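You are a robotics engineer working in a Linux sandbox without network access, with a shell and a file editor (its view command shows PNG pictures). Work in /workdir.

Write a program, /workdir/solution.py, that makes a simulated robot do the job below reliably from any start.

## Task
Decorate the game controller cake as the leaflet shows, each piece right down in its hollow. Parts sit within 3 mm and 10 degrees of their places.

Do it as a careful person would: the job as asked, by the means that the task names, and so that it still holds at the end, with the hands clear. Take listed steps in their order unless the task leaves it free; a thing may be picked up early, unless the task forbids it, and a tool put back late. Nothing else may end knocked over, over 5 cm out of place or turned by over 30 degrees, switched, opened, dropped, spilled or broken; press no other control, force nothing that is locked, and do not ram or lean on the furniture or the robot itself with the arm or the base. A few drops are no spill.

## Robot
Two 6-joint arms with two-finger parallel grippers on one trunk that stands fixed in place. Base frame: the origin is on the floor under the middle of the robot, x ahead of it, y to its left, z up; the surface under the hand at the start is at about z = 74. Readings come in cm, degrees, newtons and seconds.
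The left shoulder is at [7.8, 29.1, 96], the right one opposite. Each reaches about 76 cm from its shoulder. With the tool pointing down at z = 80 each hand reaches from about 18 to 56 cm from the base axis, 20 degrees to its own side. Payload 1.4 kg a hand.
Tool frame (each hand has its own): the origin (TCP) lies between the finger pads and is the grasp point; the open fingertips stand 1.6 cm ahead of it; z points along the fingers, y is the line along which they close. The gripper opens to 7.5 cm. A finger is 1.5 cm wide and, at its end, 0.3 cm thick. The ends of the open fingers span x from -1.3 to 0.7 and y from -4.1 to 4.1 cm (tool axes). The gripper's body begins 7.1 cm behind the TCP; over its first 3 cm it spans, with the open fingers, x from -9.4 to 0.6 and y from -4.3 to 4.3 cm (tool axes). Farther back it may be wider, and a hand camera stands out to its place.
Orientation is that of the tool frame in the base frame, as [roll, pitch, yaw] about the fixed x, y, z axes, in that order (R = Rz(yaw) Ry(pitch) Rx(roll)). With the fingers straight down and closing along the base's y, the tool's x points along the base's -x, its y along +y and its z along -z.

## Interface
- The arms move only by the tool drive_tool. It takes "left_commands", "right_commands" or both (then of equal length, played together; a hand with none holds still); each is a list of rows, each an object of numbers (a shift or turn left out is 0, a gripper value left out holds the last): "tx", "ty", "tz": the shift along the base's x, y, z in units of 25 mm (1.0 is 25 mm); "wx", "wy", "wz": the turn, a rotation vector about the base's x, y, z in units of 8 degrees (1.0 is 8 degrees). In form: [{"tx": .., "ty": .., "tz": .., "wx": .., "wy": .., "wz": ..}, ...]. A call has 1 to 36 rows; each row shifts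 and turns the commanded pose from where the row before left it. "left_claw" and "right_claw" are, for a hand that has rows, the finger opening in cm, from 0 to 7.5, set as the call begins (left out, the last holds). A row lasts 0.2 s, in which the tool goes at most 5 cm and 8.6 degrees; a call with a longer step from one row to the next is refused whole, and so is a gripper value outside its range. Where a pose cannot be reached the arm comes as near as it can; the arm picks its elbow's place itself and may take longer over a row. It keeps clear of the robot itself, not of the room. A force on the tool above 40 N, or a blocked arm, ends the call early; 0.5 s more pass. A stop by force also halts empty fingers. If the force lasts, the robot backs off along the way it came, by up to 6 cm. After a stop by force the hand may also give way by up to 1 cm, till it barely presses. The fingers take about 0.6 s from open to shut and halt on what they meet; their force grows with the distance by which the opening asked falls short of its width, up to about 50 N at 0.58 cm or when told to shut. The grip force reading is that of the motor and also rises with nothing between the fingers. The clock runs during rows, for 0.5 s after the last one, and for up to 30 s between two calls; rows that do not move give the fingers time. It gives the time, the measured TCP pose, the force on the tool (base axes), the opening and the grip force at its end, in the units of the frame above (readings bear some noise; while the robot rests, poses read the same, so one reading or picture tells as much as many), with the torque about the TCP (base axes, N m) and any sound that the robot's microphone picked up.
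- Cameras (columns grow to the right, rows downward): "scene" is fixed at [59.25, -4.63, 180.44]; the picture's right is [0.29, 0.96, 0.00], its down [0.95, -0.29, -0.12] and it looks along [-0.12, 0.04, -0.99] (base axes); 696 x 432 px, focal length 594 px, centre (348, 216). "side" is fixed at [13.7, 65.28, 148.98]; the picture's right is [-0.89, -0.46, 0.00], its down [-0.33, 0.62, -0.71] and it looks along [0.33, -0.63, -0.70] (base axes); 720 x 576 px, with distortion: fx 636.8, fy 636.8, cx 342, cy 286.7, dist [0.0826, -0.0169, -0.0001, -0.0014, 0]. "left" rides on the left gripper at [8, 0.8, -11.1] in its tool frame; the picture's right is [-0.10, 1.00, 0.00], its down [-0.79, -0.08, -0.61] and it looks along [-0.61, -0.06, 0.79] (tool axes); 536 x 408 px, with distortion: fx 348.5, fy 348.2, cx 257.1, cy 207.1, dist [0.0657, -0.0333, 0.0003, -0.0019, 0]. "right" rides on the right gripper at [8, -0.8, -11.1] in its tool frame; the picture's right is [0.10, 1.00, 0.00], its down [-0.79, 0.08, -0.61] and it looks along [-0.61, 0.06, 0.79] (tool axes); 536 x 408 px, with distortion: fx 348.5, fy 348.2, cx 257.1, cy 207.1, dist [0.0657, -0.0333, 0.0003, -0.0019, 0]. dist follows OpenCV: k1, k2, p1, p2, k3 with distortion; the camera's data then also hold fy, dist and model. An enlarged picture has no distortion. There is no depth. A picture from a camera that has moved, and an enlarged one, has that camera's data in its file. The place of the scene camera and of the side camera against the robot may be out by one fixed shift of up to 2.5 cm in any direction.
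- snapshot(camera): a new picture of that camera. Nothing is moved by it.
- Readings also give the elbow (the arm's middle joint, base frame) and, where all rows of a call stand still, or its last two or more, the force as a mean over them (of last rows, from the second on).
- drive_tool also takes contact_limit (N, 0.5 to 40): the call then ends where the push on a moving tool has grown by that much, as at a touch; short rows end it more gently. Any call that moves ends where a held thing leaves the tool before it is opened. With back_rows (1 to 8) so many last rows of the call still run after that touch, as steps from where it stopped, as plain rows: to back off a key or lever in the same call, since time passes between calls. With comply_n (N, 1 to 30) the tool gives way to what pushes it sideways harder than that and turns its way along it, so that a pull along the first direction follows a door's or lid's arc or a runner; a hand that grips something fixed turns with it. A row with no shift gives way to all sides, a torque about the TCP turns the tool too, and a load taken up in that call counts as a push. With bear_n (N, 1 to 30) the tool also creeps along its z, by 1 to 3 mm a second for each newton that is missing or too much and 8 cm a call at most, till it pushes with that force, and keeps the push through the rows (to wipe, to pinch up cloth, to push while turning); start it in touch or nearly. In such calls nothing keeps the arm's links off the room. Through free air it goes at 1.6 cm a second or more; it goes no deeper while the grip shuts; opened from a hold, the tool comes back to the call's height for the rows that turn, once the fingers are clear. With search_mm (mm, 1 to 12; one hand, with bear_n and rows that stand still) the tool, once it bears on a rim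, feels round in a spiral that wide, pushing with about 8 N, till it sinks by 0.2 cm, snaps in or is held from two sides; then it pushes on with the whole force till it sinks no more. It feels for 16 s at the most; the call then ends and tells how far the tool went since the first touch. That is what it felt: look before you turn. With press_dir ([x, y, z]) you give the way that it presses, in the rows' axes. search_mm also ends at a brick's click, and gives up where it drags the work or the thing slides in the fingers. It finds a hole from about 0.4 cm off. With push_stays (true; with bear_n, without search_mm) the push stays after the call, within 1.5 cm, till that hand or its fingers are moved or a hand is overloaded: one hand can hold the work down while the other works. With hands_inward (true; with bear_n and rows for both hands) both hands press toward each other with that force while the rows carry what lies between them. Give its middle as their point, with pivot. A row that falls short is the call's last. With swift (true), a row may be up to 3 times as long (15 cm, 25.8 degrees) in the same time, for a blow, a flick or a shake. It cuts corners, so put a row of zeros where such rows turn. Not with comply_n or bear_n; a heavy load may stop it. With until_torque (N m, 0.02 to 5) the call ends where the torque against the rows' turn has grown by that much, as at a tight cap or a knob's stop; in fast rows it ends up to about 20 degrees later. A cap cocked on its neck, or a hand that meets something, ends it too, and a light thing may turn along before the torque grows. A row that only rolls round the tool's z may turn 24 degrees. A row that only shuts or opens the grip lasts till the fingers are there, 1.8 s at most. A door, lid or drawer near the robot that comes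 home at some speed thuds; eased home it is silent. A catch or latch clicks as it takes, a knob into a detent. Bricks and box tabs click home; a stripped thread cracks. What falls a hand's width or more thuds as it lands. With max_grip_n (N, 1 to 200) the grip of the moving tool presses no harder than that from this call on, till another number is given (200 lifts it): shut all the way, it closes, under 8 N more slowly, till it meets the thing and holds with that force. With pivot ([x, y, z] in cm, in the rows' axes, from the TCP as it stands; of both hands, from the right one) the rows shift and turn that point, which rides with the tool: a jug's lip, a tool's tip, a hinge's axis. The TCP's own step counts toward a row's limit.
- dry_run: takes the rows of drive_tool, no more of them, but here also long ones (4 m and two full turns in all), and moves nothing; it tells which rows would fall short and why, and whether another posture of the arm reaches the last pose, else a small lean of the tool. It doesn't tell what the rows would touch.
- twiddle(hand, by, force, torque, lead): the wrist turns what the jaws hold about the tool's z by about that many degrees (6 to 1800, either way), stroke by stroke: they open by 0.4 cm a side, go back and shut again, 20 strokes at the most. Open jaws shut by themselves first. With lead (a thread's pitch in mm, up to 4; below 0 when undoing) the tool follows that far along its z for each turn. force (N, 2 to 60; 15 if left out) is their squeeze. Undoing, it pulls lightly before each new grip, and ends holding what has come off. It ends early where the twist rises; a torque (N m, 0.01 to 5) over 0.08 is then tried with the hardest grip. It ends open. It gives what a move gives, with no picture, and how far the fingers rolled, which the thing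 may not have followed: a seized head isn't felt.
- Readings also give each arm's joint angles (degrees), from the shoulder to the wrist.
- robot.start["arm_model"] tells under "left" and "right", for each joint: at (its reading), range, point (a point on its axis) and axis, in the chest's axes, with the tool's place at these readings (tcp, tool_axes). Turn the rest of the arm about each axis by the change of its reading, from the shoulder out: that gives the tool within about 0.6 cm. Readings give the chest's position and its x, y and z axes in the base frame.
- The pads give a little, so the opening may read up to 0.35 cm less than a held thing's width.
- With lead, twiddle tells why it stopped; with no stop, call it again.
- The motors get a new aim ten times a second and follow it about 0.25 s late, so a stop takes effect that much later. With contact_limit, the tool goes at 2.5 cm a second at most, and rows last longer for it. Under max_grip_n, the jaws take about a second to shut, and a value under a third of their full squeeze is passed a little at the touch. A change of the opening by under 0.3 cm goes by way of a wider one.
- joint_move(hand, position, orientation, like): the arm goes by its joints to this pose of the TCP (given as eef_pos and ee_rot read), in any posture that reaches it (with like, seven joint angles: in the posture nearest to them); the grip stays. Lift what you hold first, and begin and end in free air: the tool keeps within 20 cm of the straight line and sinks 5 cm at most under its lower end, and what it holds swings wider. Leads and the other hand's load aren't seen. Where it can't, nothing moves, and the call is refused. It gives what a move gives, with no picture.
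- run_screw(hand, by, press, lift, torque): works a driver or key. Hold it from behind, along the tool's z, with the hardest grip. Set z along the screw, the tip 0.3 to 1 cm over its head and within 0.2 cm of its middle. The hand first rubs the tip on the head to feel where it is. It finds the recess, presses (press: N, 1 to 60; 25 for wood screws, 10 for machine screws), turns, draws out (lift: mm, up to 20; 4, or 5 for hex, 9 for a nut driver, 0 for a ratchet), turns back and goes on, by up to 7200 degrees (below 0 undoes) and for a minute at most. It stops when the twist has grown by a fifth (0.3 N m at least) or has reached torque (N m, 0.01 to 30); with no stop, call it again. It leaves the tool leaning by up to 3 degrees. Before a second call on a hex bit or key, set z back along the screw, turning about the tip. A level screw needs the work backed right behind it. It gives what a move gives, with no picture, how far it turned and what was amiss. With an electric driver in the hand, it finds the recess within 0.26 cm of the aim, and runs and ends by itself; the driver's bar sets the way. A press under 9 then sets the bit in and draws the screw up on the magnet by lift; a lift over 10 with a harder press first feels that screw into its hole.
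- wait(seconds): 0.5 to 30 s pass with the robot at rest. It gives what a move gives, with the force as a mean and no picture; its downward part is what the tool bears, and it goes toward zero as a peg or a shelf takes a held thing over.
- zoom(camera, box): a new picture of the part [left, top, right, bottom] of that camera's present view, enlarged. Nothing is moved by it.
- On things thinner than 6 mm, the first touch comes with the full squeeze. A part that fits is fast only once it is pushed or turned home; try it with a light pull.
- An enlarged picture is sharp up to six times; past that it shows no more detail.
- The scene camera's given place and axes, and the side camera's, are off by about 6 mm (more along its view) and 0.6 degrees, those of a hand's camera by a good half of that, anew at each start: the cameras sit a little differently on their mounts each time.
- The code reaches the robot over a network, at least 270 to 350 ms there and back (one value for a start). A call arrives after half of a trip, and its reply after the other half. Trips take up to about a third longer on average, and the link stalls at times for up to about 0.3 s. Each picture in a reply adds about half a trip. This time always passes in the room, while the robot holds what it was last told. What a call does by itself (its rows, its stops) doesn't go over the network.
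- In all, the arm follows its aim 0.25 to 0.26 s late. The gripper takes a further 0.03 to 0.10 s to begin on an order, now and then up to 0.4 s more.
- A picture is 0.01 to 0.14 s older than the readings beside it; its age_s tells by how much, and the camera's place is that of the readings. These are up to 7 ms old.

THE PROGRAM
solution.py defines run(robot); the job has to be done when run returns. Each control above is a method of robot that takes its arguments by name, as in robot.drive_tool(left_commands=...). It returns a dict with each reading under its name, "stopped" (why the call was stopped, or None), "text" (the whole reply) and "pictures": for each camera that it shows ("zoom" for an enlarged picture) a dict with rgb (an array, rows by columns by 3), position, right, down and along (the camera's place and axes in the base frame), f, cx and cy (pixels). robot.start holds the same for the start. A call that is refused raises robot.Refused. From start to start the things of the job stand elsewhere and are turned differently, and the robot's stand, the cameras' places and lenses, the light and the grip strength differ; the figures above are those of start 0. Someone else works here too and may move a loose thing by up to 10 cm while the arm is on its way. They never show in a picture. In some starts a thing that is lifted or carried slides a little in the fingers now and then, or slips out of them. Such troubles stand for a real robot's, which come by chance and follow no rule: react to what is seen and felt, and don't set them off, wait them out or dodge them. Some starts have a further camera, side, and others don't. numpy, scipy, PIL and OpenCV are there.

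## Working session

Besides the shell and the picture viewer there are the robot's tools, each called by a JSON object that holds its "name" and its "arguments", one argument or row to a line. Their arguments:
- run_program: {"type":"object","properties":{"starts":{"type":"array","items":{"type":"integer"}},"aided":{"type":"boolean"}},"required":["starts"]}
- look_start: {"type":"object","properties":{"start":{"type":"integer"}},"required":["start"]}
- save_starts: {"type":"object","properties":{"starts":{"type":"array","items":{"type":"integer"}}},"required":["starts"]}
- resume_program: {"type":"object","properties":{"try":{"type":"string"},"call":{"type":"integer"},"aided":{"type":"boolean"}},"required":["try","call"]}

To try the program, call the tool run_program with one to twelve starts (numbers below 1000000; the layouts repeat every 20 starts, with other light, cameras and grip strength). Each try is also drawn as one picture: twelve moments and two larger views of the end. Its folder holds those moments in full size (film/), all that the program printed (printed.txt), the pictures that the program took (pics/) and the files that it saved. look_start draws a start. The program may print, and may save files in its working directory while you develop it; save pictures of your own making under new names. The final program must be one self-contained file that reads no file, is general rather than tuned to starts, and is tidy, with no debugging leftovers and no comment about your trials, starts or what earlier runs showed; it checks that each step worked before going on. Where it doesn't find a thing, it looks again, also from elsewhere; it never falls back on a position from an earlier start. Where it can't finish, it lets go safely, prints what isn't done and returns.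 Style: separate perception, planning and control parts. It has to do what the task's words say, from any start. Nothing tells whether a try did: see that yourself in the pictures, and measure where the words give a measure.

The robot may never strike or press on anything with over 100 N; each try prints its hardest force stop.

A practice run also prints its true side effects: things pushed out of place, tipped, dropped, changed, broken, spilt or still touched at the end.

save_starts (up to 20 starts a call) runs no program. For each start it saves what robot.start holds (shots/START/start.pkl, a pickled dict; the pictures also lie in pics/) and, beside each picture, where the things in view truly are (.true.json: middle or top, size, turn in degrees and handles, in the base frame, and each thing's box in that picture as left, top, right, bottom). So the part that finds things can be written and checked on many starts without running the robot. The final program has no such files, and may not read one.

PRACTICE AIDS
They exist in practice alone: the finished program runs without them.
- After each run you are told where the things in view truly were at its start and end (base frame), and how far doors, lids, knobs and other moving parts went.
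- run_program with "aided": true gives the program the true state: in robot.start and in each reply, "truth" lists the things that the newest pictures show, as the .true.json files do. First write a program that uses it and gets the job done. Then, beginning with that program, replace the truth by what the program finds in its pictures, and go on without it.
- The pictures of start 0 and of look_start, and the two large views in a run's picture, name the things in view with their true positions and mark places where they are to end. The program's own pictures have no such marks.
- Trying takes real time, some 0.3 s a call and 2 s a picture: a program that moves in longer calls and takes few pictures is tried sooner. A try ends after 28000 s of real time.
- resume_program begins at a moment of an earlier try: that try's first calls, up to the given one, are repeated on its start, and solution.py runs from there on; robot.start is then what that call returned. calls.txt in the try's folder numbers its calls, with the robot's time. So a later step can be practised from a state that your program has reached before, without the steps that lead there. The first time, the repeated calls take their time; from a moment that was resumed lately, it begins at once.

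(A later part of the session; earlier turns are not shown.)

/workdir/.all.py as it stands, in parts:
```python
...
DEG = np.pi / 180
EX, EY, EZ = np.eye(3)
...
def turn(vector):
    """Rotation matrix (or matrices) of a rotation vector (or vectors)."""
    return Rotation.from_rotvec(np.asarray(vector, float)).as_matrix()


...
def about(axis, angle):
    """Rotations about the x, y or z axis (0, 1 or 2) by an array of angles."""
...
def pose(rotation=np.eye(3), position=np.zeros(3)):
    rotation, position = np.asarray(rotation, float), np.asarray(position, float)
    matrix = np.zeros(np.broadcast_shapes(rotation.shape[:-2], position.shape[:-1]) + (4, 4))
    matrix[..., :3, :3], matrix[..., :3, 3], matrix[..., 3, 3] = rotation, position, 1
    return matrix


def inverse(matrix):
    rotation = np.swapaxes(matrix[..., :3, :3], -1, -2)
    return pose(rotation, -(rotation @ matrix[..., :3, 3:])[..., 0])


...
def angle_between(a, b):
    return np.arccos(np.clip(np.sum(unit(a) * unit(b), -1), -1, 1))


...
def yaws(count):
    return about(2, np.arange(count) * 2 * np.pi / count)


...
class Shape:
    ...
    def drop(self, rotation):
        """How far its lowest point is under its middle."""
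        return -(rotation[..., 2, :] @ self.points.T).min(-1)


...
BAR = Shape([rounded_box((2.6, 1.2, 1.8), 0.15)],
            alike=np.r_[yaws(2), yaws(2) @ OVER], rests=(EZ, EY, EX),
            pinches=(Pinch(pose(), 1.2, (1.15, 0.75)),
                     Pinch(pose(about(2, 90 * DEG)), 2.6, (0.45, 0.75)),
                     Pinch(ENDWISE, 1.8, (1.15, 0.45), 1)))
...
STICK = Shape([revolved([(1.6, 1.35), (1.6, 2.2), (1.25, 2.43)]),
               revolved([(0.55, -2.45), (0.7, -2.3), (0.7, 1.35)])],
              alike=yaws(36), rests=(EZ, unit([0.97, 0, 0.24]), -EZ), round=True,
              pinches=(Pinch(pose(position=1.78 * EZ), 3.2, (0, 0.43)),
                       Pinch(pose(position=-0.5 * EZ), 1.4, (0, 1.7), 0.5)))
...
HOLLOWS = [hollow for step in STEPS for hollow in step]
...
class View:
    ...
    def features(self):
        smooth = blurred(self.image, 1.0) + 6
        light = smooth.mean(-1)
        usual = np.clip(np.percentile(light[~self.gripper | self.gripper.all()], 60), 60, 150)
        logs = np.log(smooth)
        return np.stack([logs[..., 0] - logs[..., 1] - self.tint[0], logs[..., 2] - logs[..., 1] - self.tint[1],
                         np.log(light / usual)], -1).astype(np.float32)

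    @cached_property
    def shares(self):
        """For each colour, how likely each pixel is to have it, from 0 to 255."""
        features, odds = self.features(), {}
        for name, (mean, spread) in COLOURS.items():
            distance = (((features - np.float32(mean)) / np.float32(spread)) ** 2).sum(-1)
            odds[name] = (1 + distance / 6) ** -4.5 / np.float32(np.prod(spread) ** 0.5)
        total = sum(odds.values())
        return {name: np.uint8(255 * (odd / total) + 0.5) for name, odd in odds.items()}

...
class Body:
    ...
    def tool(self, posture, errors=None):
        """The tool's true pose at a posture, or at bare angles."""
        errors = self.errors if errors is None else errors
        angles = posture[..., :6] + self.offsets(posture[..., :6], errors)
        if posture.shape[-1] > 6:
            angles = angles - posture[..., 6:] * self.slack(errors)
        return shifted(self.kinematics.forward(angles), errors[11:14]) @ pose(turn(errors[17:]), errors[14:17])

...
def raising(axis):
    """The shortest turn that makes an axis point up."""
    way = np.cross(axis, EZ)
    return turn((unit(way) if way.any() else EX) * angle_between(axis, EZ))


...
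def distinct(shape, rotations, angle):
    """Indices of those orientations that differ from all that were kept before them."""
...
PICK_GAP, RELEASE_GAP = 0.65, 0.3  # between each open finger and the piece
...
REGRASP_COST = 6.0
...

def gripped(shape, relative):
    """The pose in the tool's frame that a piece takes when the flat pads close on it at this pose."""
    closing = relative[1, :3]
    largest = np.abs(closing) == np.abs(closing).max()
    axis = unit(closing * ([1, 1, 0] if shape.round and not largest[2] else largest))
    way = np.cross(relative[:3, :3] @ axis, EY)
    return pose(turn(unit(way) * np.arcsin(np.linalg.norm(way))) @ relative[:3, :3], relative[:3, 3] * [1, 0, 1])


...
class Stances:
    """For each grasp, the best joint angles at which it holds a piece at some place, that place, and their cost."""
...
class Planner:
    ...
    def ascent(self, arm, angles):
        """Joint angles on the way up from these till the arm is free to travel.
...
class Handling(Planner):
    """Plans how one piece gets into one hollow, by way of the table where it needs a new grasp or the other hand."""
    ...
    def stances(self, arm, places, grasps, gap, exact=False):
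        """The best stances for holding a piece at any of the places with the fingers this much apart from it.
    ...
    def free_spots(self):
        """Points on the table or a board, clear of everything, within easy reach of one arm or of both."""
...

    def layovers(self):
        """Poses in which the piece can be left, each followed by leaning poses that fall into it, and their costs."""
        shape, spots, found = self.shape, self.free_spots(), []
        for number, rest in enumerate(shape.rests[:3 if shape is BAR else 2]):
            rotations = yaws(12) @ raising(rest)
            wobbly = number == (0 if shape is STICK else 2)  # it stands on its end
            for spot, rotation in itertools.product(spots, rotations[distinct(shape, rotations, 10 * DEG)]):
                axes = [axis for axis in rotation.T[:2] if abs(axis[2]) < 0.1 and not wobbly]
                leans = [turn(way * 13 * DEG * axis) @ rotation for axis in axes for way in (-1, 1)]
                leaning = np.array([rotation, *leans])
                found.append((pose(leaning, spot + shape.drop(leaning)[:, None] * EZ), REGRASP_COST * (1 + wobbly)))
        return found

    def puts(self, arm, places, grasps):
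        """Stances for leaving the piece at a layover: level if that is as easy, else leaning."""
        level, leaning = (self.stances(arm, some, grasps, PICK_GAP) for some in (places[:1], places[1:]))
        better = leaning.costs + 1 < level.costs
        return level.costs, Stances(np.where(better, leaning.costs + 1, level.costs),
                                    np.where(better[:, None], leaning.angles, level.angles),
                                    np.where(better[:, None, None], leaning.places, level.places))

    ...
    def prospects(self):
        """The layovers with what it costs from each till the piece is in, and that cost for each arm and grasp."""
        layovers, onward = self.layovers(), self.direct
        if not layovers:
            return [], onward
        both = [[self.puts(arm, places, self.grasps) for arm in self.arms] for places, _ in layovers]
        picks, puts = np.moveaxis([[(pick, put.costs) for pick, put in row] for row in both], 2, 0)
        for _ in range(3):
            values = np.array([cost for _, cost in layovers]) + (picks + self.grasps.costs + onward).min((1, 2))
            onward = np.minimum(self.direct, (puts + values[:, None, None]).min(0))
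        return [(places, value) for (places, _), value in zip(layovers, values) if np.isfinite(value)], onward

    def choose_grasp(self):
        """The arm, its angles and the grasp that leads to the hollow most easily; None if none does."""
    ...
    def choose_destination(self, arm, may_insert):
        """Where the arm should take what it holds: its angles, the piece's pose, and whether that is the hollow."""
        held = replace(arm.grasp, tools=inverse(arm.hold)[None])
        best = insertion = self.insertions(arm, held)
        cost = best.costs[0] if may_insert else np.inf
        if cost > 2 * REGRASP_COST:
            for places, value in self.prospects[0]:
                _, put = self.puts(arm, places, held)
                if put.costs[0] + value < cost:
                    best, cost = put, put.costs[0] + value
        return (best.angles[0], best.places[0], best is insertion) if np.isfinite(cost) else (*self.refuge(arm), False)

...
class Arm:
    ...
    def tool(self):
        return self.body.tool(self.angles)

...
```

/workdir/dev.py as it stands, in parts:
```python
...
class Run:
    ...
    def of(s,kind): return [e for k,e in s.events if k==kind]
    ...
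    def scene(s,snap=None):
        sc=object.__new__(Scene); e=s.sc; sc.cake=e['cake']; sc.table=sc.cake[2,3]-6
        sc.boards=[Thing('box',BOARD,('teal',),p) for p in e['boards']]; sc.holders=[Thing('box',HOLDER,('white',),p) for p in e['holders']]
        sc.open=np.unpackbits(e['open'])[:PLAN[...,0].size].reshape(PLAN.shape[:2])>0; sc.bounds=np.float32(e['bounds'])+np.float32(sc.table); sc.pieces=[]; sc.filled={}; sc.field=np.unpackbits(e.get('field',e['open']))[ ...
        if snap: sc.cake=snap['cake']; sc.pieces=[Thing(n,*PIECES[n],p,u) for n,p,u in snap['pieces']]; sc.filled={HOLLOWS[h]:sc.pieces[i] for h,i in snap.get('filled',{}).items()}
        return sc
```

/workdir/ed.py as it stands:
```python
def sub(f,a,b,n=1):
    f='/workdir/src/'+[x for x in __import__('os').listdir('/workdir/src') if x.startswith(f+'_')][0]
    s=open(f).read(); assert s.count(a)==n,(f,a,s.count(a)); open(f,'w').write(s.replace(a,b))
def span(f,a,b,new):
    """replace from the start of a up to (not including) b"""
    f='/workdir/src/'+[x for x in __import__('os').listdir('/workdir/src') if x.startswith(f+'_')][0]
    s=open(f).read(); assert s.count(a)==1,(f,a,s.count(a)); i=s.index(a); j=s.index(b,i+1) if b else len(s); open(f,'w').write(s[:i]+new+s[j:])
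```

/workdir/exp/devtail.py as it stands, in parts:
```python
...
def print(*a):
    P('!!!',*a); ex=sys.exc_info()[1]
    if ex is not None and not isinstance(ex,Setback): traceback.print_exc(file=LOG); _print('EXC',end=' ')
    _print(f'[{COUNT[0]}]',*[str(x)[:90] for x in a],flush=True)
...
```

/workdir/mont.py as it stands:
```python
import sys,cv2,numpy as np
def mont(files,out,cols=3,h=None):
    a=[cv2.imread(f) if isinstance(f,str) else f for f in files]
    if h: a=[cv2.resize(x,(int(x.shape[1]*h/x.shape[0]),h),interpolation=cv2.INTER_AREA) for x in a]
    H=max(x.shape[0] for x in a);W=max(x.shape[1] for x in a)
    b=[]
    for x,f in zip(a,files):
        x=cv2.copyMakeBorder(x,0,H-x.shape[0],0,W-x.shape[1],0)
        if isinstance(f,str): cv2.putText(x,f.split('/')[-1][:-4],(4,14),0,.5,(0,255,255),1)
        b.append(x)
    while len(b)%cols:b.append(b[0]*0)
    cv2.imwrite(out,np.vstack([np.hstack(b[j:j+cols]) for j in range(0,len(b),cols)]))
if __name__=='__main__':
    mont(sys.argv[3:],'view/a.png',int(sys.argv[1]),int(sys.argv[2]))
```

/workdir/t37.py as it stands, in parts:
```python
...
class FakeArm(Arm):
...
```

View /workdir/view/a.png

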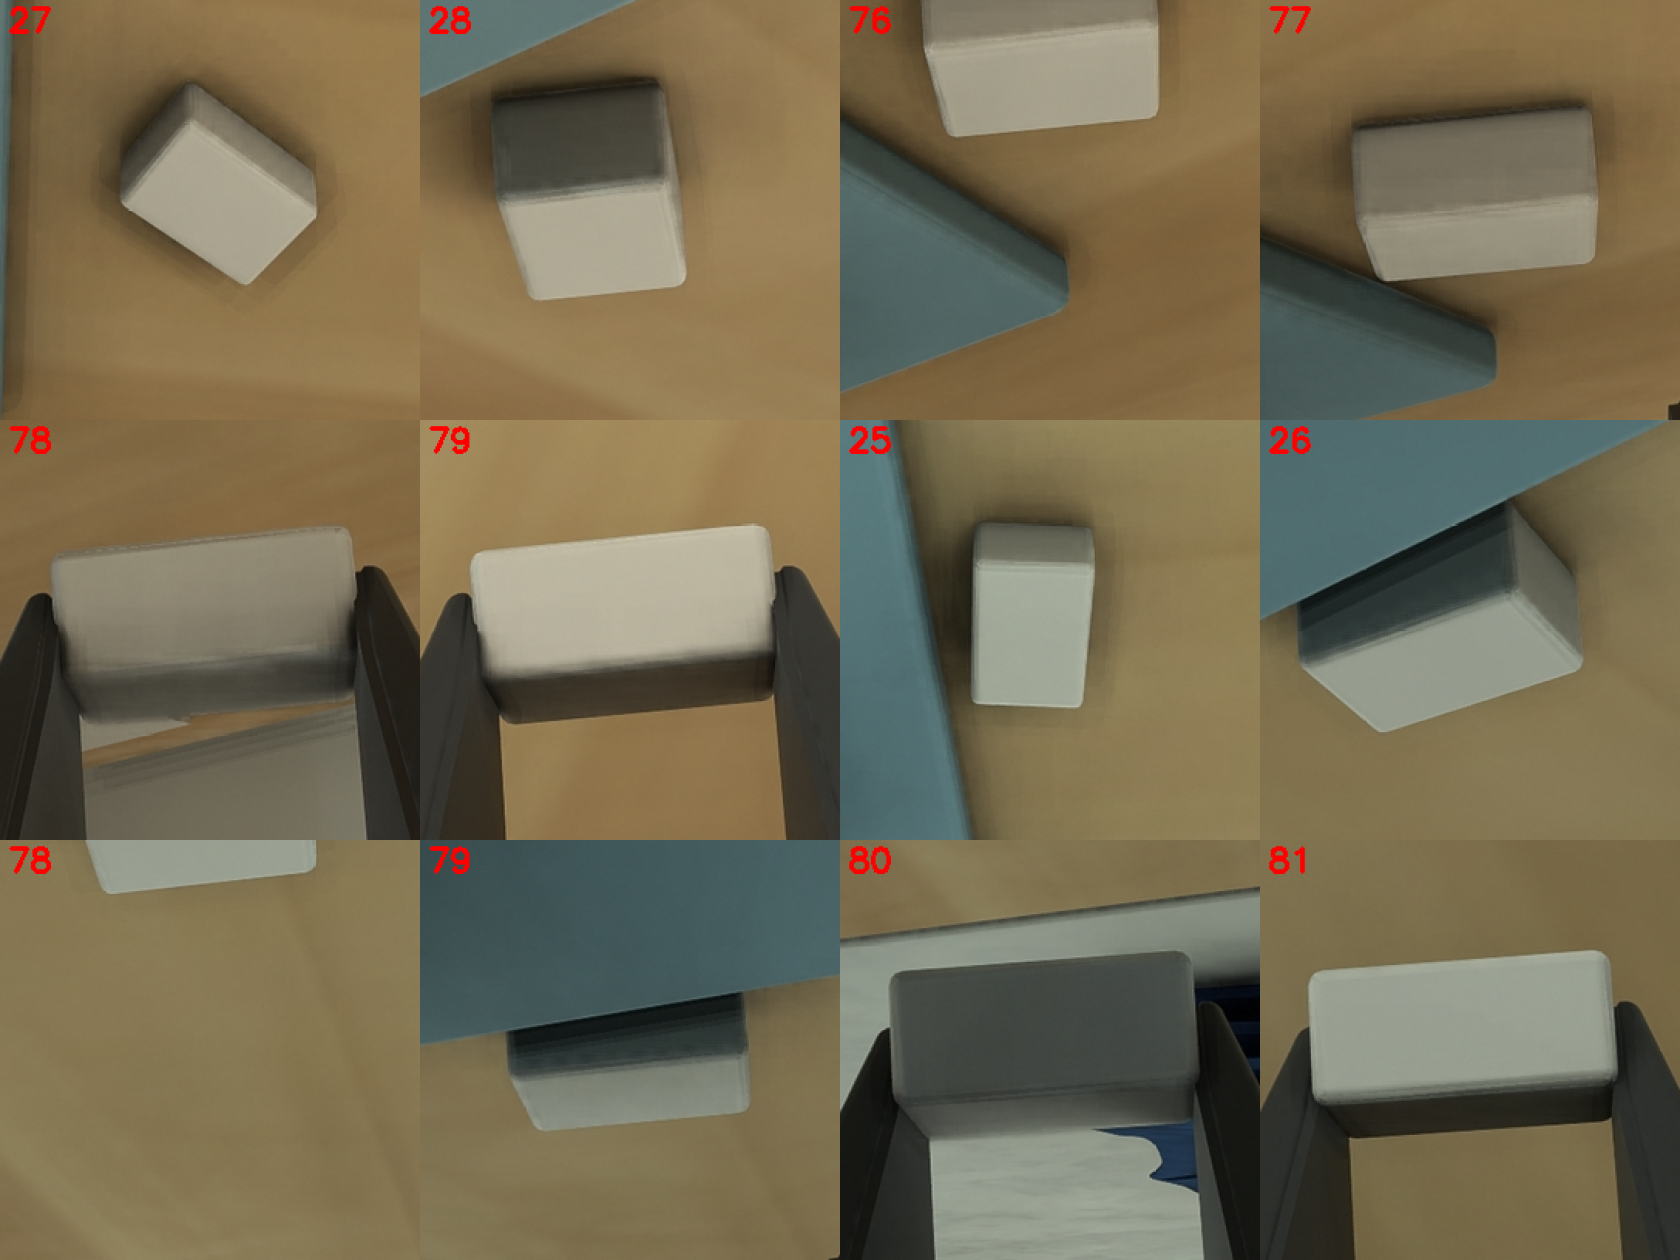

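```bash
cd /workdir && cp -r src data/src_r32 && grep -n "choose_destination" -A14 exp/devtail.py | head -50; grep -ln "choose_destination\|prospects\|layovers" t*.py exp/*.py; sed -n 60,90p dev.py
```

```text
72:wrap(Handling,'choose_destination',lambda r,c,h,arm,m:P('dest',r[1][:3,3],'tilt %.0f'%(angle_between(r[1][:3,2],EZ)/DEG),'IN' if r[2] else 'LAYOVER','bend %.0f'%((r[0][2]-arm.kinematics.crank)/DEG),'lean %.0f'%(np.arcsin(-arm.body.tool(r[0])[2,0])/DEG)))
73-_ft=fit_thing
74-def fit_thing(thing,start,sights,firm,reach=.4,prior=None,drifts=None):
75-    f=_ft(thing,start,sights,firm,reach,prior,drifts)
76-    if sys._getframe(1).f_code.co_name=='seated_pose':
77-        d=difference(f.place,start); P('seated?',thing.name,d[:3],np.round(d[3:]/DEG,1),np.round(f.supports,2),f.seen); EVENTS.append(('refit',dict(name=thing.name,start=start,sights=[sinfo(s) for s in sights],firm=firm,reach=reach,axis=EZ,place=f.place,drifts=f.drifts,by='seated')))
78-    return f
79-wrap(Decorator,'__init__',lambda r,c,job,robot:JOB.__setitem__(0,job))
80-def b_fill(job,h):
81-    if h not in job.scene.filled: P('=====',h.piece,'t %.0f cpu %.0f sim %.0f'%(time.time()-T0,time.process_time(),SIM[0])); dump()
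82-wrap(Decorator,'fill',None,b_fill)
83-wrap(Lookout,'search',lambda r,c,job,name,*a:P('search ->',r and r.pose[:3,3]),lambda job,name,near,*a:P('SEARCH',name,near))
84-wrap(Lookout,'follow_cake',lambda r,c,job:P('FOLLOW CAKE' if difference(job.scene.cake,c).any() and np.abs(difference(job.scene.cake,c)).max()>1e-6 else 'cake in place',difference(job.scene.cake,c)),lambda job:job.scene.cake.copy())
85-def a_again(r,c,view,before):
86-    after,_=fit_cake(view,before.place,view.covered,firmness(0.5,1*DEG),1.2); pts=[(*h.place,0) for h in HOLLOWS]
t16.py
t44.py
t51.py
t56.py
exp/devtail.py
        if isinstance(i,int): i=[e for e in s.of('look') if e['n']==i][0]
        v=View(loadpic(s.files[i['n']-1]),s.B[i['side']],i['posture'],i['opening'],i['other']); v.n=i['n']; v.side=i['side']
        if i["n"]>s.sc["views"][-1]["n"]: v.pose,v.tool=i['pose'],i['tool']
        return v
    def sight(s,i):
        v=s.view(i['view']); return Sight(v,np.unpackbits(i['hidden'])[:v.gripper.size].reshape(v.gripper.shape)>0,i['doubt'],i['depth_doubt'],i['floor'])
    def scene(s,snap=None):
        sc=object.__new__(Scene); e=s.sc; sc.cake=e['cake']; sc.table=sc.cake[2,3]-6
        sc.boards=[Thing('box',BOARD,('teal',),p) for p in e['boards']]; sc.holders=[Thing('box',HOLDER,('white',),p) for p in e['holders']]
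        sc.open=np.unpackbits(e['open'])[:PLAN[...,0].size].reshape(PLAN.shape[:2])>0; sc.bounds=np.float32(e['bounds'])+np.float32(sc.table); sc.pieces=[]; sc.filled={}; sc.field=np.unpackbits(e.get('field',e['open']))[:PLAN[...,0].size].reshape(PLAN.shape[:2])>0
        if snap: sc.cake=snap['cake']; sc.pieces=[Thing(n,*PIECES[n],p,u) for n,p,u in snap['pieces']]; sc.filled={HOLLOWS[h]:sc.pieces[i] for h,i in snap.get('filled',{}).items()}
        return sc
```

```bash
cd /workdir && cat t51.py; sed -n 1,71p exp/devtail.py | cut -c1-260
```

```text
from t44 import *
for seed,hi in((45,1),(65,2),(95,2),(189,1)):
    run,sc,arms=layout(seed)
    for hollow in [h for step in STEPS for h in sorted(step,key=lambda h:-(sc.cake@h.seat())[0,3])]:
        seat=sc.cake@hollow.seat(); piece=min((p for p in sc.pieces if p.name==hollow.piece and p not in sc.filled.values()),key=lambda p:np.linalg.norm(p.pose[:3,3]-seat[:3,3]))
        if HOLLOWS.index(hollow)==hi: break
        piece.pose=seat; sc.filled[hollow]=piece
    H=Handling(sc,arms,piece,hollow,[]); G=H.grasps
    picks=np.array([H.stances(a,piece.pose,G,PICK_GAP).costs for a in arms]); L,onward=H.prospects
    print(seed,'picks',np.isfinite(picks).sum(1),'direct',np.isfinite(H.direct).sum(1),'onward',np.isfinite(onward).sum(1),'layovers',len(L),'/',len(H.layovers()),'of',len(G.costs),'both',np.isfinite(picks+onward).sum(1))
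    for w in(1.2,1.8,2.6):
        for k in(0,1):
            m=(G.widths==w); ang=lambda s:sorted(set(np.round(angle_between(np.abs(G.tools[s][:,:3,2]),EX if w!=2.6 else EZ)/DEG).astype(int).tolist()))
            if np.isfinite(picks[k][m]).any(): print('   w',w,'arm',k,'pick',ang(m&np.isfinite(picks[k])),'onward',ang(m&np.isfinite(onward[k])))
    print(chain(sc,arms,hollow,piece,False))

# ---------------- dev instrumentation ----------------
import pickle, time, traceback, functools, sys
np.set_printoptions(precision=2,suppress=True,linewidth=200)
def wrapped(a): return (a+np.pi)%(2*np.pi)-np.pi
SIM=[0]; EVENTS=[]; COUNT=[0]; MOVES=[]; JOB=[None]; T0=time.time(); CALLS=[0]; LAST=[None]; TRUTH={}; LOG=open('log.txt','w')
def snap_scene(sc): return dict(cake=sc.cake.copy(),pieces=[(p.name,p.pose.copy(),p.sure) for p in sc.pieces],filled={HOLLOWS.index(h):sc.pieces.index(p) for h,p in sc.filled.items()})
def vinfo(v): return dict(n=v.n,pose=v.pose.copy(),tool=v.tool.copy(),focal=v.focal,centre=v.centre,opening=v.opening,tint=v.tint,other=v.other_arm,posture=v.posture,side=v.side)
def sinfo(s): return dict(view=vinfo(s.view),hidden=np.packbits(s.hidden),doubt=s.doubt,depth_doubt=s.depth_doubt,floor=s.floor)
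_print=print
def P(*a): _print(f'[{COUNT[0]}|{CALLS[0]}]',*a,file=LOG,flush=True)
def print(*a):
    P('!!!',*a); ex=sys.exc_info()[1]
    if ex is not None and not isinstance(ex,Setback): traceback.print_exc(file=LOG); _print('EXC',end=' ')
    _print(f'[{COUNT[0]}]',*[str(x)[:90] for x in a],flush=True)
def wrap(owner,name,after=None,before=None):
    f=getattr(owner,name) if owner else globals()[name]
    def g(*a,**k):
        c=before(*a,**k) if before else None
        r=f(*a,**k)
        if after: after(r,c,*a,**k)
        return r
    setattr(owner,name,g) if owner else globals().__setitem__(name,g)
def caller(n=3): return sys._getframe(n).f_code.co_name
def a_call(r,c,arm,control,**k):
    if control=='dry_run':
        if 'fall short' in r['text']: P('DRY',arm.side,r['text'][:200])
        return
    CALLS[0]+=1; LAST[0]=r; SIM[0]=r.get('time',SIM[0])
    if 'out of reach' in r['text']: P('SHORT',[l for l in r['text'].split('\n') if 'out of reach' in l])
    if r.get('stopped'): P('STOPPED',r['stopped'])
    for l in r['text'].split('\n'):
        if 'sound' in l.lower() or 'thud' in l.lower(): P('SOUND',l[:150])
    if r.get('truth') and control=='zoom': TRUTH[COUNT[0]+1]=r['truth']
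wrap(Arm,'call',a_call)
wrap(Arm,'swing',lambda r,c,arm,corners:P('resync',arm.side,not arm.adrift) if c else None,lambda arm,corners:arm.adrift)
def a_look(v,c,arm,*a,**k): COUNT[0]+=1; v.n=COUNT[0]; v.side=arm.side; EVENTS.append(('look',vinfo(v)))
wrap(Arm,'look',a_look)
wrap(Arm,'follow',lambda r,c,arm,corners,*a,**k: MOVES.append(dict(side=arm.side,start=c[0],corners=np.array(corners),end=arm.angles,sag=c[1],band=arm.band(corners[-1])-arm.widening+c[2],adrift=arm.adrift,n=COUNT[0],by=caller(),force=LAST[0].get(arm.side+'_wri
def dsc(f): return f"{f.place[:3,3]} tilt {angle_between(f.place[:3,2],EZ)/DEG:.0f} s{np.round(f.supports,2)}"
DOME=[]
wrap(None,'dome_vote',lambda r,c,*a:DOME.append(r))
def a_loc(r,c,scene,thing,views,reach):
    f,clear=r; near=thing.pose[:3,3].copy()
    P('locate',thing.name,dsc(f),'clear' if clear else 'UNCLEAR','el',[int(np.arcsin(-unit(near-v.pose[:3,3])[2])/DEG) for v in views],np.round(DOME,1) if DOME else ''); EVENTS.append(('locate',dict(name=thing.name,views=[vinfo(v) for v in views],near=near,rea
wrap(None,'locate',a_loc,lambda *a:DOME.clear())
def a_refit(f,c,thing,start,sights,firm,reach,axis):
    d=difference(f.place,start); P(' ',caller(),d[:3],np.round(d[3:]/DEG,1),'s',np.round(f.supports,2),f.seen); EVENTS.append(('refit',dict(name=thing.name,start=start,sights=[sinfo(s) for s in sights],firm=firm,reach=reach,axis=axis,place=f.place,drifts=f.dri
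wrap(None,'refit',a_refit)
FC=[]
def a_fc(r,c,view,start,hidden,firm,reach,seated=()):
    if caller()=='set_right': FC.append((r[0],hidden))
wrap(None,'fit_cake',a_fc)
def a_anchor(v,c,an,view):
    EVENTS.append(('anchor',dict(raw=c[0],view=vinfo(view),move=c[1],doubt=c[2],after=an.move,hidden=np.packbits(FC[0][1]),scene=snap_scene(an.scene))))
    cake=an.scene.cake; d=difference(an.move@cake,c[1]@cake)[:3]
    if FC[0][0].support<.7 or FC[0][0].seen<40 or an.doubt>.01 or VERBOSE: P('    rims',view.side,d,' '.join(f'{f.support:.2f}/{f.seen}' for f,_ in FC),'doubt %.2f'%an.doubt)
wrap(Anchor,'set_right',a_anchor,lambda an,view:(FC.clear(),(vinfo(view),an.move.copy(),an.doubt))[1])
def a_meas(cake,c,job,arm,hollow,anchors):
    R=inverse(cake)@arm.tool@arm.hold; P('    over seat',R[:3,3]-hollow.seat()[:3,3],'tilt %.1f'%(np.arccos(min(1,abs(R[2,2])))/DEG),'yaw %.1f'%(wrapped(4*np.arctan2(R[1,0],R[0,0]))/4/DEG))
wrap(Decorator,'measure',a_meas)
def resid(arm,goal,frame,tol,loose=(SHOULDER,)):
    q=arm.angles+(arm.correction(goal,frame,tol,loose)*np.eye(6)[SHOULDER] if loose else 0); return difference(goal,arm.body.tool(q)@frame)[:3]
RIM=[None]
wrap(Arm,'trim',lambda r,c,arm,tool,tol:P('    trim',c,'->',difference(tool,arm.tool)[:3]),lambda arm,tool,tol:difference(tool,arm.tool)[:3])
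wrap(Arm,'line_up',lambda r,c,arm,goal,frame,tol:(P('    line_up',c,'->',resid(arm,goal,frame,tol),r),RIM.__setitem__(0,(shifted(goal,.1*EZ),frame))),resid)
wrap(Arm,'dip',lambda r,c,arm,depth:P('  dip %.2f'%depth,'sunk',difference(RIM[0][0],arm.tool@RIM[0][1])[:3],'F',LAST[0].get(arm.side+'_wrist_force')))
wrap(Decorator,'try_entering',lambda r,c,job,arm,*a:P('  ENTERED' if r else '  MISSED',difference(RIM[0][0],arm.tool@RIM[0][1])[:3]))
wrap(Arm,'slide',lambda r,c,arm,tool,*a,**k:P('  pressed',difference(tool,arm.tool)[:3]) if caller()=='put_down' and a else None)
wrap(Arm,'shut',lambda r,c,arm:P('  shut',arm.side,arm.opening,'lean %.0f'%(np.arcsin(-arm.tool[2,0])/DEG),'tips %.2f'%JOB[0].tips(arm)))
Decorator.tips=lambda job,arm:(lambda p:(p[:,2]-job.scene.ground()[cells(p)]).min())(carry(arm.tool,gripper_points(arm.opening,4)))
```

```bash
cd /workdir && cat t44.py; cat ed.py
```

```text
from t37 import *
# random layouts: does the planner get every piece into its hollow?
def dense(shape):
    out=[]
    for p in shape.parts:
        r=np.random.default_rng(0); a,b=r.integers(len(p),size=(2,1500)); t=r.random((1500,1)); out+=[p,p[a]*t+p[b]*(1-t)]
    return np.vstack(out)
def settle_on(g,shape,rot,xy):
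    pts=dense(shape)
    def h(r): q=pts@r.T; return (g[cells(q+xy)]-q[:,2]).max()
    for st in(8,4,2,1):
        for _ in range(12):
            c=[turn(st*DEG*w)@rot for w in yaws(12)[:,:,0]]; hs=[h(r) for r in c]
            if min(hs)<h(rot)-.004: rot=c[int(np.argmin(hs))]
            else: break
    return pose(rot,np.r_[xy[:2],h(rot)])
def layout(seed):
    rng=np.random.default_rng(seed); runs=sorted([r for r in glob.glob('runs/022_start*')]+glob.glob('runs/024_start*')+['runs/023_start%d'%s for s in(42,44,56)])
    run=runs[rng.integers(len(runs))]; run='runs/025_start69' if run.endswith('022_start1') else run; R=Run(run); A={h:FakeArm(h,R.B[h]) for h in R.B}; A['left'].other,A['right'].other=A['right'],A['left']
    sc=R.scene(); g=sc.ground(); tray=distances_from(footprint(carry(sc.cake,TRAY))); hold=distances_from(footprint(sc.holders[0].parts()[0]))
    ys=sorted(b.pose[1,3] for b in sc.boards)
    for name in [h.piece for h in HOLLOWS]+['red button']:
        shape=PIECES[name][0]
        while True:
            s=-1 if 'button' in name else 1; xy=np.array([rng.uniform(35,66),ys[s>0]+s*rng.uniform(-30,13),0])
            if abs(xy[1]-ys[s>0])>13 and xy[0]>39: continue
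            rest=rng.choice(3,p=[.75,.2,.05] if shape is not CROSS else [1,0,0]); rot=about(2,rng.uniform(0,7))@raising(shape.rests[rest])
            fp=footprint(carry(pose(rot,xy),shape.points))
            if tray[fp].min()<.6 or hold[fp].min()<.3 or not grown(sc.open,-1)[fp].all() or any(np.linalg.norm(p.pose[:2,3]-xy[:2])<max(3.7,p.shape.radius+shape.radius) for p in sc.pieces): continue
            pl=pose(rot,np.r_[xy[:2],g[fp].max()+shape.drop(rot)])
            if np.ptp(g[fp])>.3: pl=settle_on(g,shape,rot,xy)
            if shape.round and nearest_rest(shape,pl[:3,:3])[2]>8*DEG and rng.random()<.8: continue
            sc.pieces.append(Thing(name,*PIECES[name],pl,True)); break
    return run,sc,list(A.values())
def chain(sc,arms,hollow,piece,say):
    log=[]; tried=[]
    for step in range(8):
        for a in arms: a.read,a.piece,a.opening=a.home,None,7.5
        P=Planner(sc,piece)
        if not any(len(P.viewpoints(a,piece.pose[:3,3],piece.shape.radius,looking_down(60),a.other.home)) for a in arms): return 'NO VIEW',log
        H=Handling(sc,arms,piece,hollow,tried); c=H.choose_grasp()
        if c is None: return 'NO GRASP',log
        a,q,gr=c; a.opening=gr.widths[0]+1.3; top=H.ascent(a,q)[-1]
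        if next(H.routes(a,top),None) is None: tried+=3*[(a,q)]; log.append('no way'); print('   (no way to pick, again)'); continue
        a.read=q; tips,rest=H.gaps(a.body,q,a.opening); a.opening=gr.widths[0]; a.piece,a.grasp,a.hold=piece,gr,gripped(piece.shape,inverse(a.tool)@piece.pose)
        a.read=H.ascent(a,q)[-1]; q2,place,final=H.choose_destination(a,True); top=H.ascent(a,q2)[-1]
        log.append('%s w%.1f tips %.2f rest %.2f bend %.0f/%.0f'%('lr'[arms.index(a)],gr.widths[0],tips,rest,(q[2]-a.kinematics.crank)/DEG,(q2[2]-a.kinematics.crank)/DEG))
        if next(H.routes(a,top),None) is None: return 'NO WAY TO PUT',log
        if final:
            a.read=top; target=carry(sc.cake,[(*hollow.place,.4)])[0]
            V=H.viewpoints(a.other,target,.8,looking_down(32,[target-(a.body.tool(q2)@a.body.mount)[:3,3]],75),q2)
            piece.pose=sc.cake@hollow.seat()
            return ('ok' if any(next(H.routes(a.other,v),None) is not None for v in V[:6]) else 'NO WATCHER'),log
        piece.pose=pose(nearest_rest(piece.shape,place[:3,:3])[0],place[:3,3]); piece.pose[2,3]=sc.ground()[cells(place[:3,3])]+piece.shape.drop(piece.pose[:3,:3])
    return 'ENDLESS',log
if __name__=='__main__':
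  for seed in range(int(sys.argv[1]),int(sys.argv[2])):
    run,sc,arms=layout(seed); n=[]
    for hollow in [h for step in STEPS for h in sorted(step,key=lambda h:-(sc.cake@h.seat())[0,3])]:
        seat=sc.cake@hollow.seat(); piece=min((p for p in sc.pieces if p.name==hollow.piece and p not in sc.filled.values()),key=lambda p:np.linalg.norm(p.pose[:3,3]-seat[:3,3])); p0=piece.pose.copy()
        try: r,log=chain(sc,arms,hollow,piece,False)
        except Setback as e: r,log=str(e),[]
        n.append(len(log))
        if r!='ok' or len(log)>3: print('  ',seed,HOLLOWS.index(hollow),hollow.piece,p0[:3,3]-[0,0,sc.table],'tilt %.0f'%(angle_between(p0[:3,2],EZ)/DEG),r,log)
        piece.pose=seat; sc.filled[hollow]=piece
    print(seed,run[5:],n,flush=True)
def sub(f,a,b,n=1):
    f='/workdir/src/'+[x for x in __import__('os').listdir('/workdir/src') if x.startswith(f+'_')][0]
    s=open(f).read(); assert s.count(a)==n,(f,a,s.count(a)); open(f,'w').write(s.replace(a,b))
def span(f,a,b,new):
    """replace from the start of a up to (not including) b"""
    f='/workdir/src/'+[x for x in __import__('os').listdir('/workdir/src') if x.startswith(f+'_')][0]
    s=open(f).read(); assert s.count(a)==1,(f,a,s.count(a)); i=s.index(a); j=s.index(b,i+1) if b else len(s); open(f,'w').write(s[:i]+new+s[j:])
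```

```bash
cd /workdir && cat > e_tmp.py <<'E'
from ed import *
sub('g','''def gripped(shape, relative):''','''def leaning(shape, place, angle):
    """The poses of a shape that is tipped by this angle, either way about its level axes, from where it rests."""
    rotation = place[:3, :3]
    tips = [turn(way * angle * axis) for axis in rotation.T[:2] if angle and abs(axis[2]) < 0.1 for way in (-1, 1)]
    leans = np.reshape(tips, (-1, 3, 3)) @ rotation
    return pose(leans, place[:3, 3] + (shape.drop(leans) - shape.drop(rotation))[:, None] * EZ)


def gripped(shape, relative):''')
span('g','    def layovers(self):','    @cached_property\n    def direct','''    def layovers(self):
        """Poses in which the piece can be left, each with the lean from which it falls into it, and with its cost."""
        shape, spots, found = self.shape, self.free_spots(), []
        for number, rest in enumerate(shape.rests[:3 if shape is BAR else 2]):
            rotations = yaws(12) @ raising(rest)
            on_end = number == (0 if shape is STICK else 2)
            lean, cost = (0, 2 * REGRASP_COST) if on_end else (13 * DEG, REGRASP_COST)
            for spot, rotation in itertools.product(spots, rotations[distinct(shape, rotations, 10 * DEG)]):
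                found.append((pose(rotation, spot + shape.drop(rotation) * EZ), lean, cost))
        return found

    def puts(self, arm, place, lean, grasps):
        """Costs of holding the piece at a layover, and stances for leaving it there: level if that is as easy."""
        level, tipped = (self.stances(arm, some, grasps, PICK_GAP) for some in (place, leaning(self.shape, place, lean)))
        better = tipped.costs + 1 < level.costs
        return level.costs, Stances(np.where(better, tipped.costs + 1, level.costs),
                                    np.where(better[:, None], tipped.angles, level.angles),
                                    np.where(better[:, None, None], tipped.places, level.places))

''')
sub('g','''[[self.puts(arm, places, self.grasps) for arm in self.arms] for places, _ in layovers]''','''[[self.puts(arm, place, lean, self.grasps) for arm in self.arms] for place, lean, _ in layovers]''')
sub('g','''np.array([cost for _, cost in layovers])''','''np.array([cost for *_, cost in layovers])''')
sub('g','''        return [(places, value) for (places, _), value in zip(layovers, values) if np.isfinite(value)], onward''','''        return [(*layover[:2], value) for layover, value in zip(layovers, values) if np.isfinite(value)], onward''')
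sub('g','''            for places, value in self.prospects[0]:
                _, put = self.puts(arm, places, held)
                if put.costs[0] + value < cost:
                    best, cost = put, put.costs[0] + value
''','''            for (place, lean, value), (steepness, extra) in itertools.product(self.prospects[0], ((1, 0), (1.8, 4))):
                _, put = self.puts(arm, place, steepness * lean, held)
                if put.costs[0] + value + extra < cost:
                    best, cost = put, put.costs[0] + value + extra
''')
E
python e_tmp.py; awk 'length>120' src/*.py
cat > t71.py <<'E'
from t37 import *
for run,n in(('032_start109',147),('032_start109',153),('032_start116',28),('032_start111',26),('032_start119',46)):
    R=Run('runs/'+run); A={h:FakeArm(h,R.B[h]) for h in R.B}; A['left'].other,A['right'].other=A['right'],A['left']; arms=list(A.values())
    e=[e for e in R.of('locate') if e['views'][-1]['n']<=n][-1]; sc=R.scene(e['scene']); piece=sc.pieces[e['index']]; piece.pose=e['place']
    hollow=[h for h in HOLLOWS if h.piece==piece.name and h not in sc.filled][0]
    for a in arms: a.read,a.piece,a.opening=a.home,None,7.5
    t=time.process_time(); H=Handling(sc,arms,piece,hollow,[]); a,q,gr=H.choose_grasp(); print(run,piece.name,'%.1fs'%(time.process_time()-t),'tilt %.0f'%(angle_between(piece.pose[:3,2],EZ)/DEG))
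    a.read=q; a.opening=gr.widths[0]; a.piece,a.grasp=piece,gr; h0=gripped(piece.shape,inverse(a.tool)@piece.pose); a.hold=h0; a.read=H.ascent(a,q)[-1]
    for d in(-10,-5,0,5,10):
        a.hold=pose(about(1,d*DEG)@h0[:3,:3],h0[:3,3]); t=time.process_time(); r=H.choose_destination(a,True)
        print('   ',d,r[1][:3,3],'tilt %.0f'%(angle_between(r[1][:3,2],EZ)/DEG),r[2],'lean %.0f'%(np.arcsin(-a.body.tool(r[0])[2,0])/DEG),'%.1fs'%(time.process_time()-t))
E
python t71.py; SRC=/workdir/data/src_r32 python t71.py
```

```text
        level, tipped = (self.stances(arm, some, grasps, PICK_GAP) for some in (place, leaning(self.shape, place, lean)))
032_start109 stick 7.2s tilt 180
    -10 [36.5  45.   75.86] tilt 100 False lean -38 0.3s
    -5 [36.5  45.   75.86] tilt 100 False lean -33 0.3s
    0 [36.5  45.   75.49] tilt 89 False lean -38 0.3s
    5 [36.5  45.   75.49] tilt 89 False lean -33 0.3s
    10 [36.5  45.   75.49] tilt 89 False lean -28 0.3s
032_start109 stick 7.0s tilt 180
    -10 [36.5  45.   75.86] tilt 100 False lean -38 0.3s
    -5 [36.5  45.   75.86] tilt 100 False lean -33 0.3s
    0 [36.5  45.   75.49] tilt 89 False lean -38 0.4s
    5 [36.5  45.   75.49] tilt 89 False lean -33 0.3s
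    10 [36.5  45.   75.49] tilt 89 False lean -28 0.3s
032_start116 bar 5.8s tilt 90
    -10 [32.   51.75 75.02] tilt 157 False lean -32 0.4s
    -5 [32.   51.75 74.99] tilt 167 False lean -37 0.4s
    0 [32.   51.75 74.99] tilt 167 False lean -32 0.4s
    5 [36.   46.   74.99] tilt 167 False lean -27 0.4s
    10 [32.   51.75 74.91] tilt 180 False lean -35 0.4s
032_start111 bar 5.7s tilt 90
    -10 [29.75  7.   74.77] tilt 23 False lean -32 0.4s
    -5 [29.75  7.   74.77] tilt 23 False lean -27 0.4s
    0 [29.75  7.   74.74] tilt 13 False lean -32 0.4s
    5 [29.75  7.   74.74] tilt 13 False lean -27 0.4s
    10 [29.75  7.   74.74] tilt 13 False lean -22 0.4s
032_start119 green button 5.9s tilt 180
    -10 [ 31.   -14.    74.91] tilt 103 False lean -35 0.3s
    -5 [ 31.   -14.    74.91] tilt 103 False lean -30 0.3s
    0 [ 31.   -14.    74.91] tilt 103 False lean -25 0.3s
    5 [31.   -7.   74.91] tilt 103 False lean -19 0.3s
    10 [ 31.   -14.    74.79] tilt 90 False lean -28 0.3s
032_start109 stick 7.1s tilt 180
    -10 [36.74 45.12 76.63] tilt 147 False lean 10 0.2s
    -5 [36.74 45.12 76.63] tilt 142 False lean 10 0.2s
    0 [36.5  45.   75.49] tilt 89 False lean -38 0.1s
    5 [36.5  45.   75.49] tilt 89 False lean -33 0.1s
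    10 [36.5  45.   75.49] tilt 89 False lean -28 0.1s
032_start109 stick 6.6s tilt 180
    -10 [36.74 45.12 76.64] tilt 147 False lean 10 0.2s
    -5 [36.74 45.12 76.63] tilt 142 False lean 10 0.2s
    0 [36.5  45.   75.49] tilt 89 False lean -38 0.1s
    5 [36.5  45.   75.49] tilt 89 False lean -33 0.2s
    10 [36.5  45.   75.49] tilt 89 False lean -28 0.1s
032_start116 bar 5.8s tilt 90
    -10 [36.   46.   74.61] tilt 90 False lean 35 0.2s
    -5 [32.   51.75 74.99] tilt 167 False lean -37 0.2s
    0 [32.   51.75 74.99] tilt 167 False lean -32 0.2s
    5 [36.   46.   74.99] tilt 167 False lean -27 0.2s
    10 [32.   51.75 74.91] tilt 180 False lean -35 0.2s
032_start111 bar 6.1s tilt 90
    -10 [ 31.   -14.25  74.36] tilt 90 False lean 35 0.2s
    -5 [39.5  35.75 74.74] tilt 13 False lean -37 0.2s
    0 [29.75  7.   74.74] tilt 13 False lean -32 0.2s
    5 [29.75  7.   74.74] tilt 13 False lean -27 0.2s
    10 [29.75  7.   74.74] tilt 13 False lean -22 0.2s
032_start119 green button 6.0s tilt 180
    -10 [ 31.   -14.    74.91] tilt 103 False lean -35 0.2s
    -5 [ 31.   -14.    74.91] tilt 103 False lean -30 0.2s
    0 [ 31.   -14.    74.91] tilt 103 False lean -25 0.1s
    5 [31.   -7.   74.91] tilt 103 False lean -19 0.1s
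    10 [ 31.   -14.    74.79] tilt 90 False lean -28 0.2s
```

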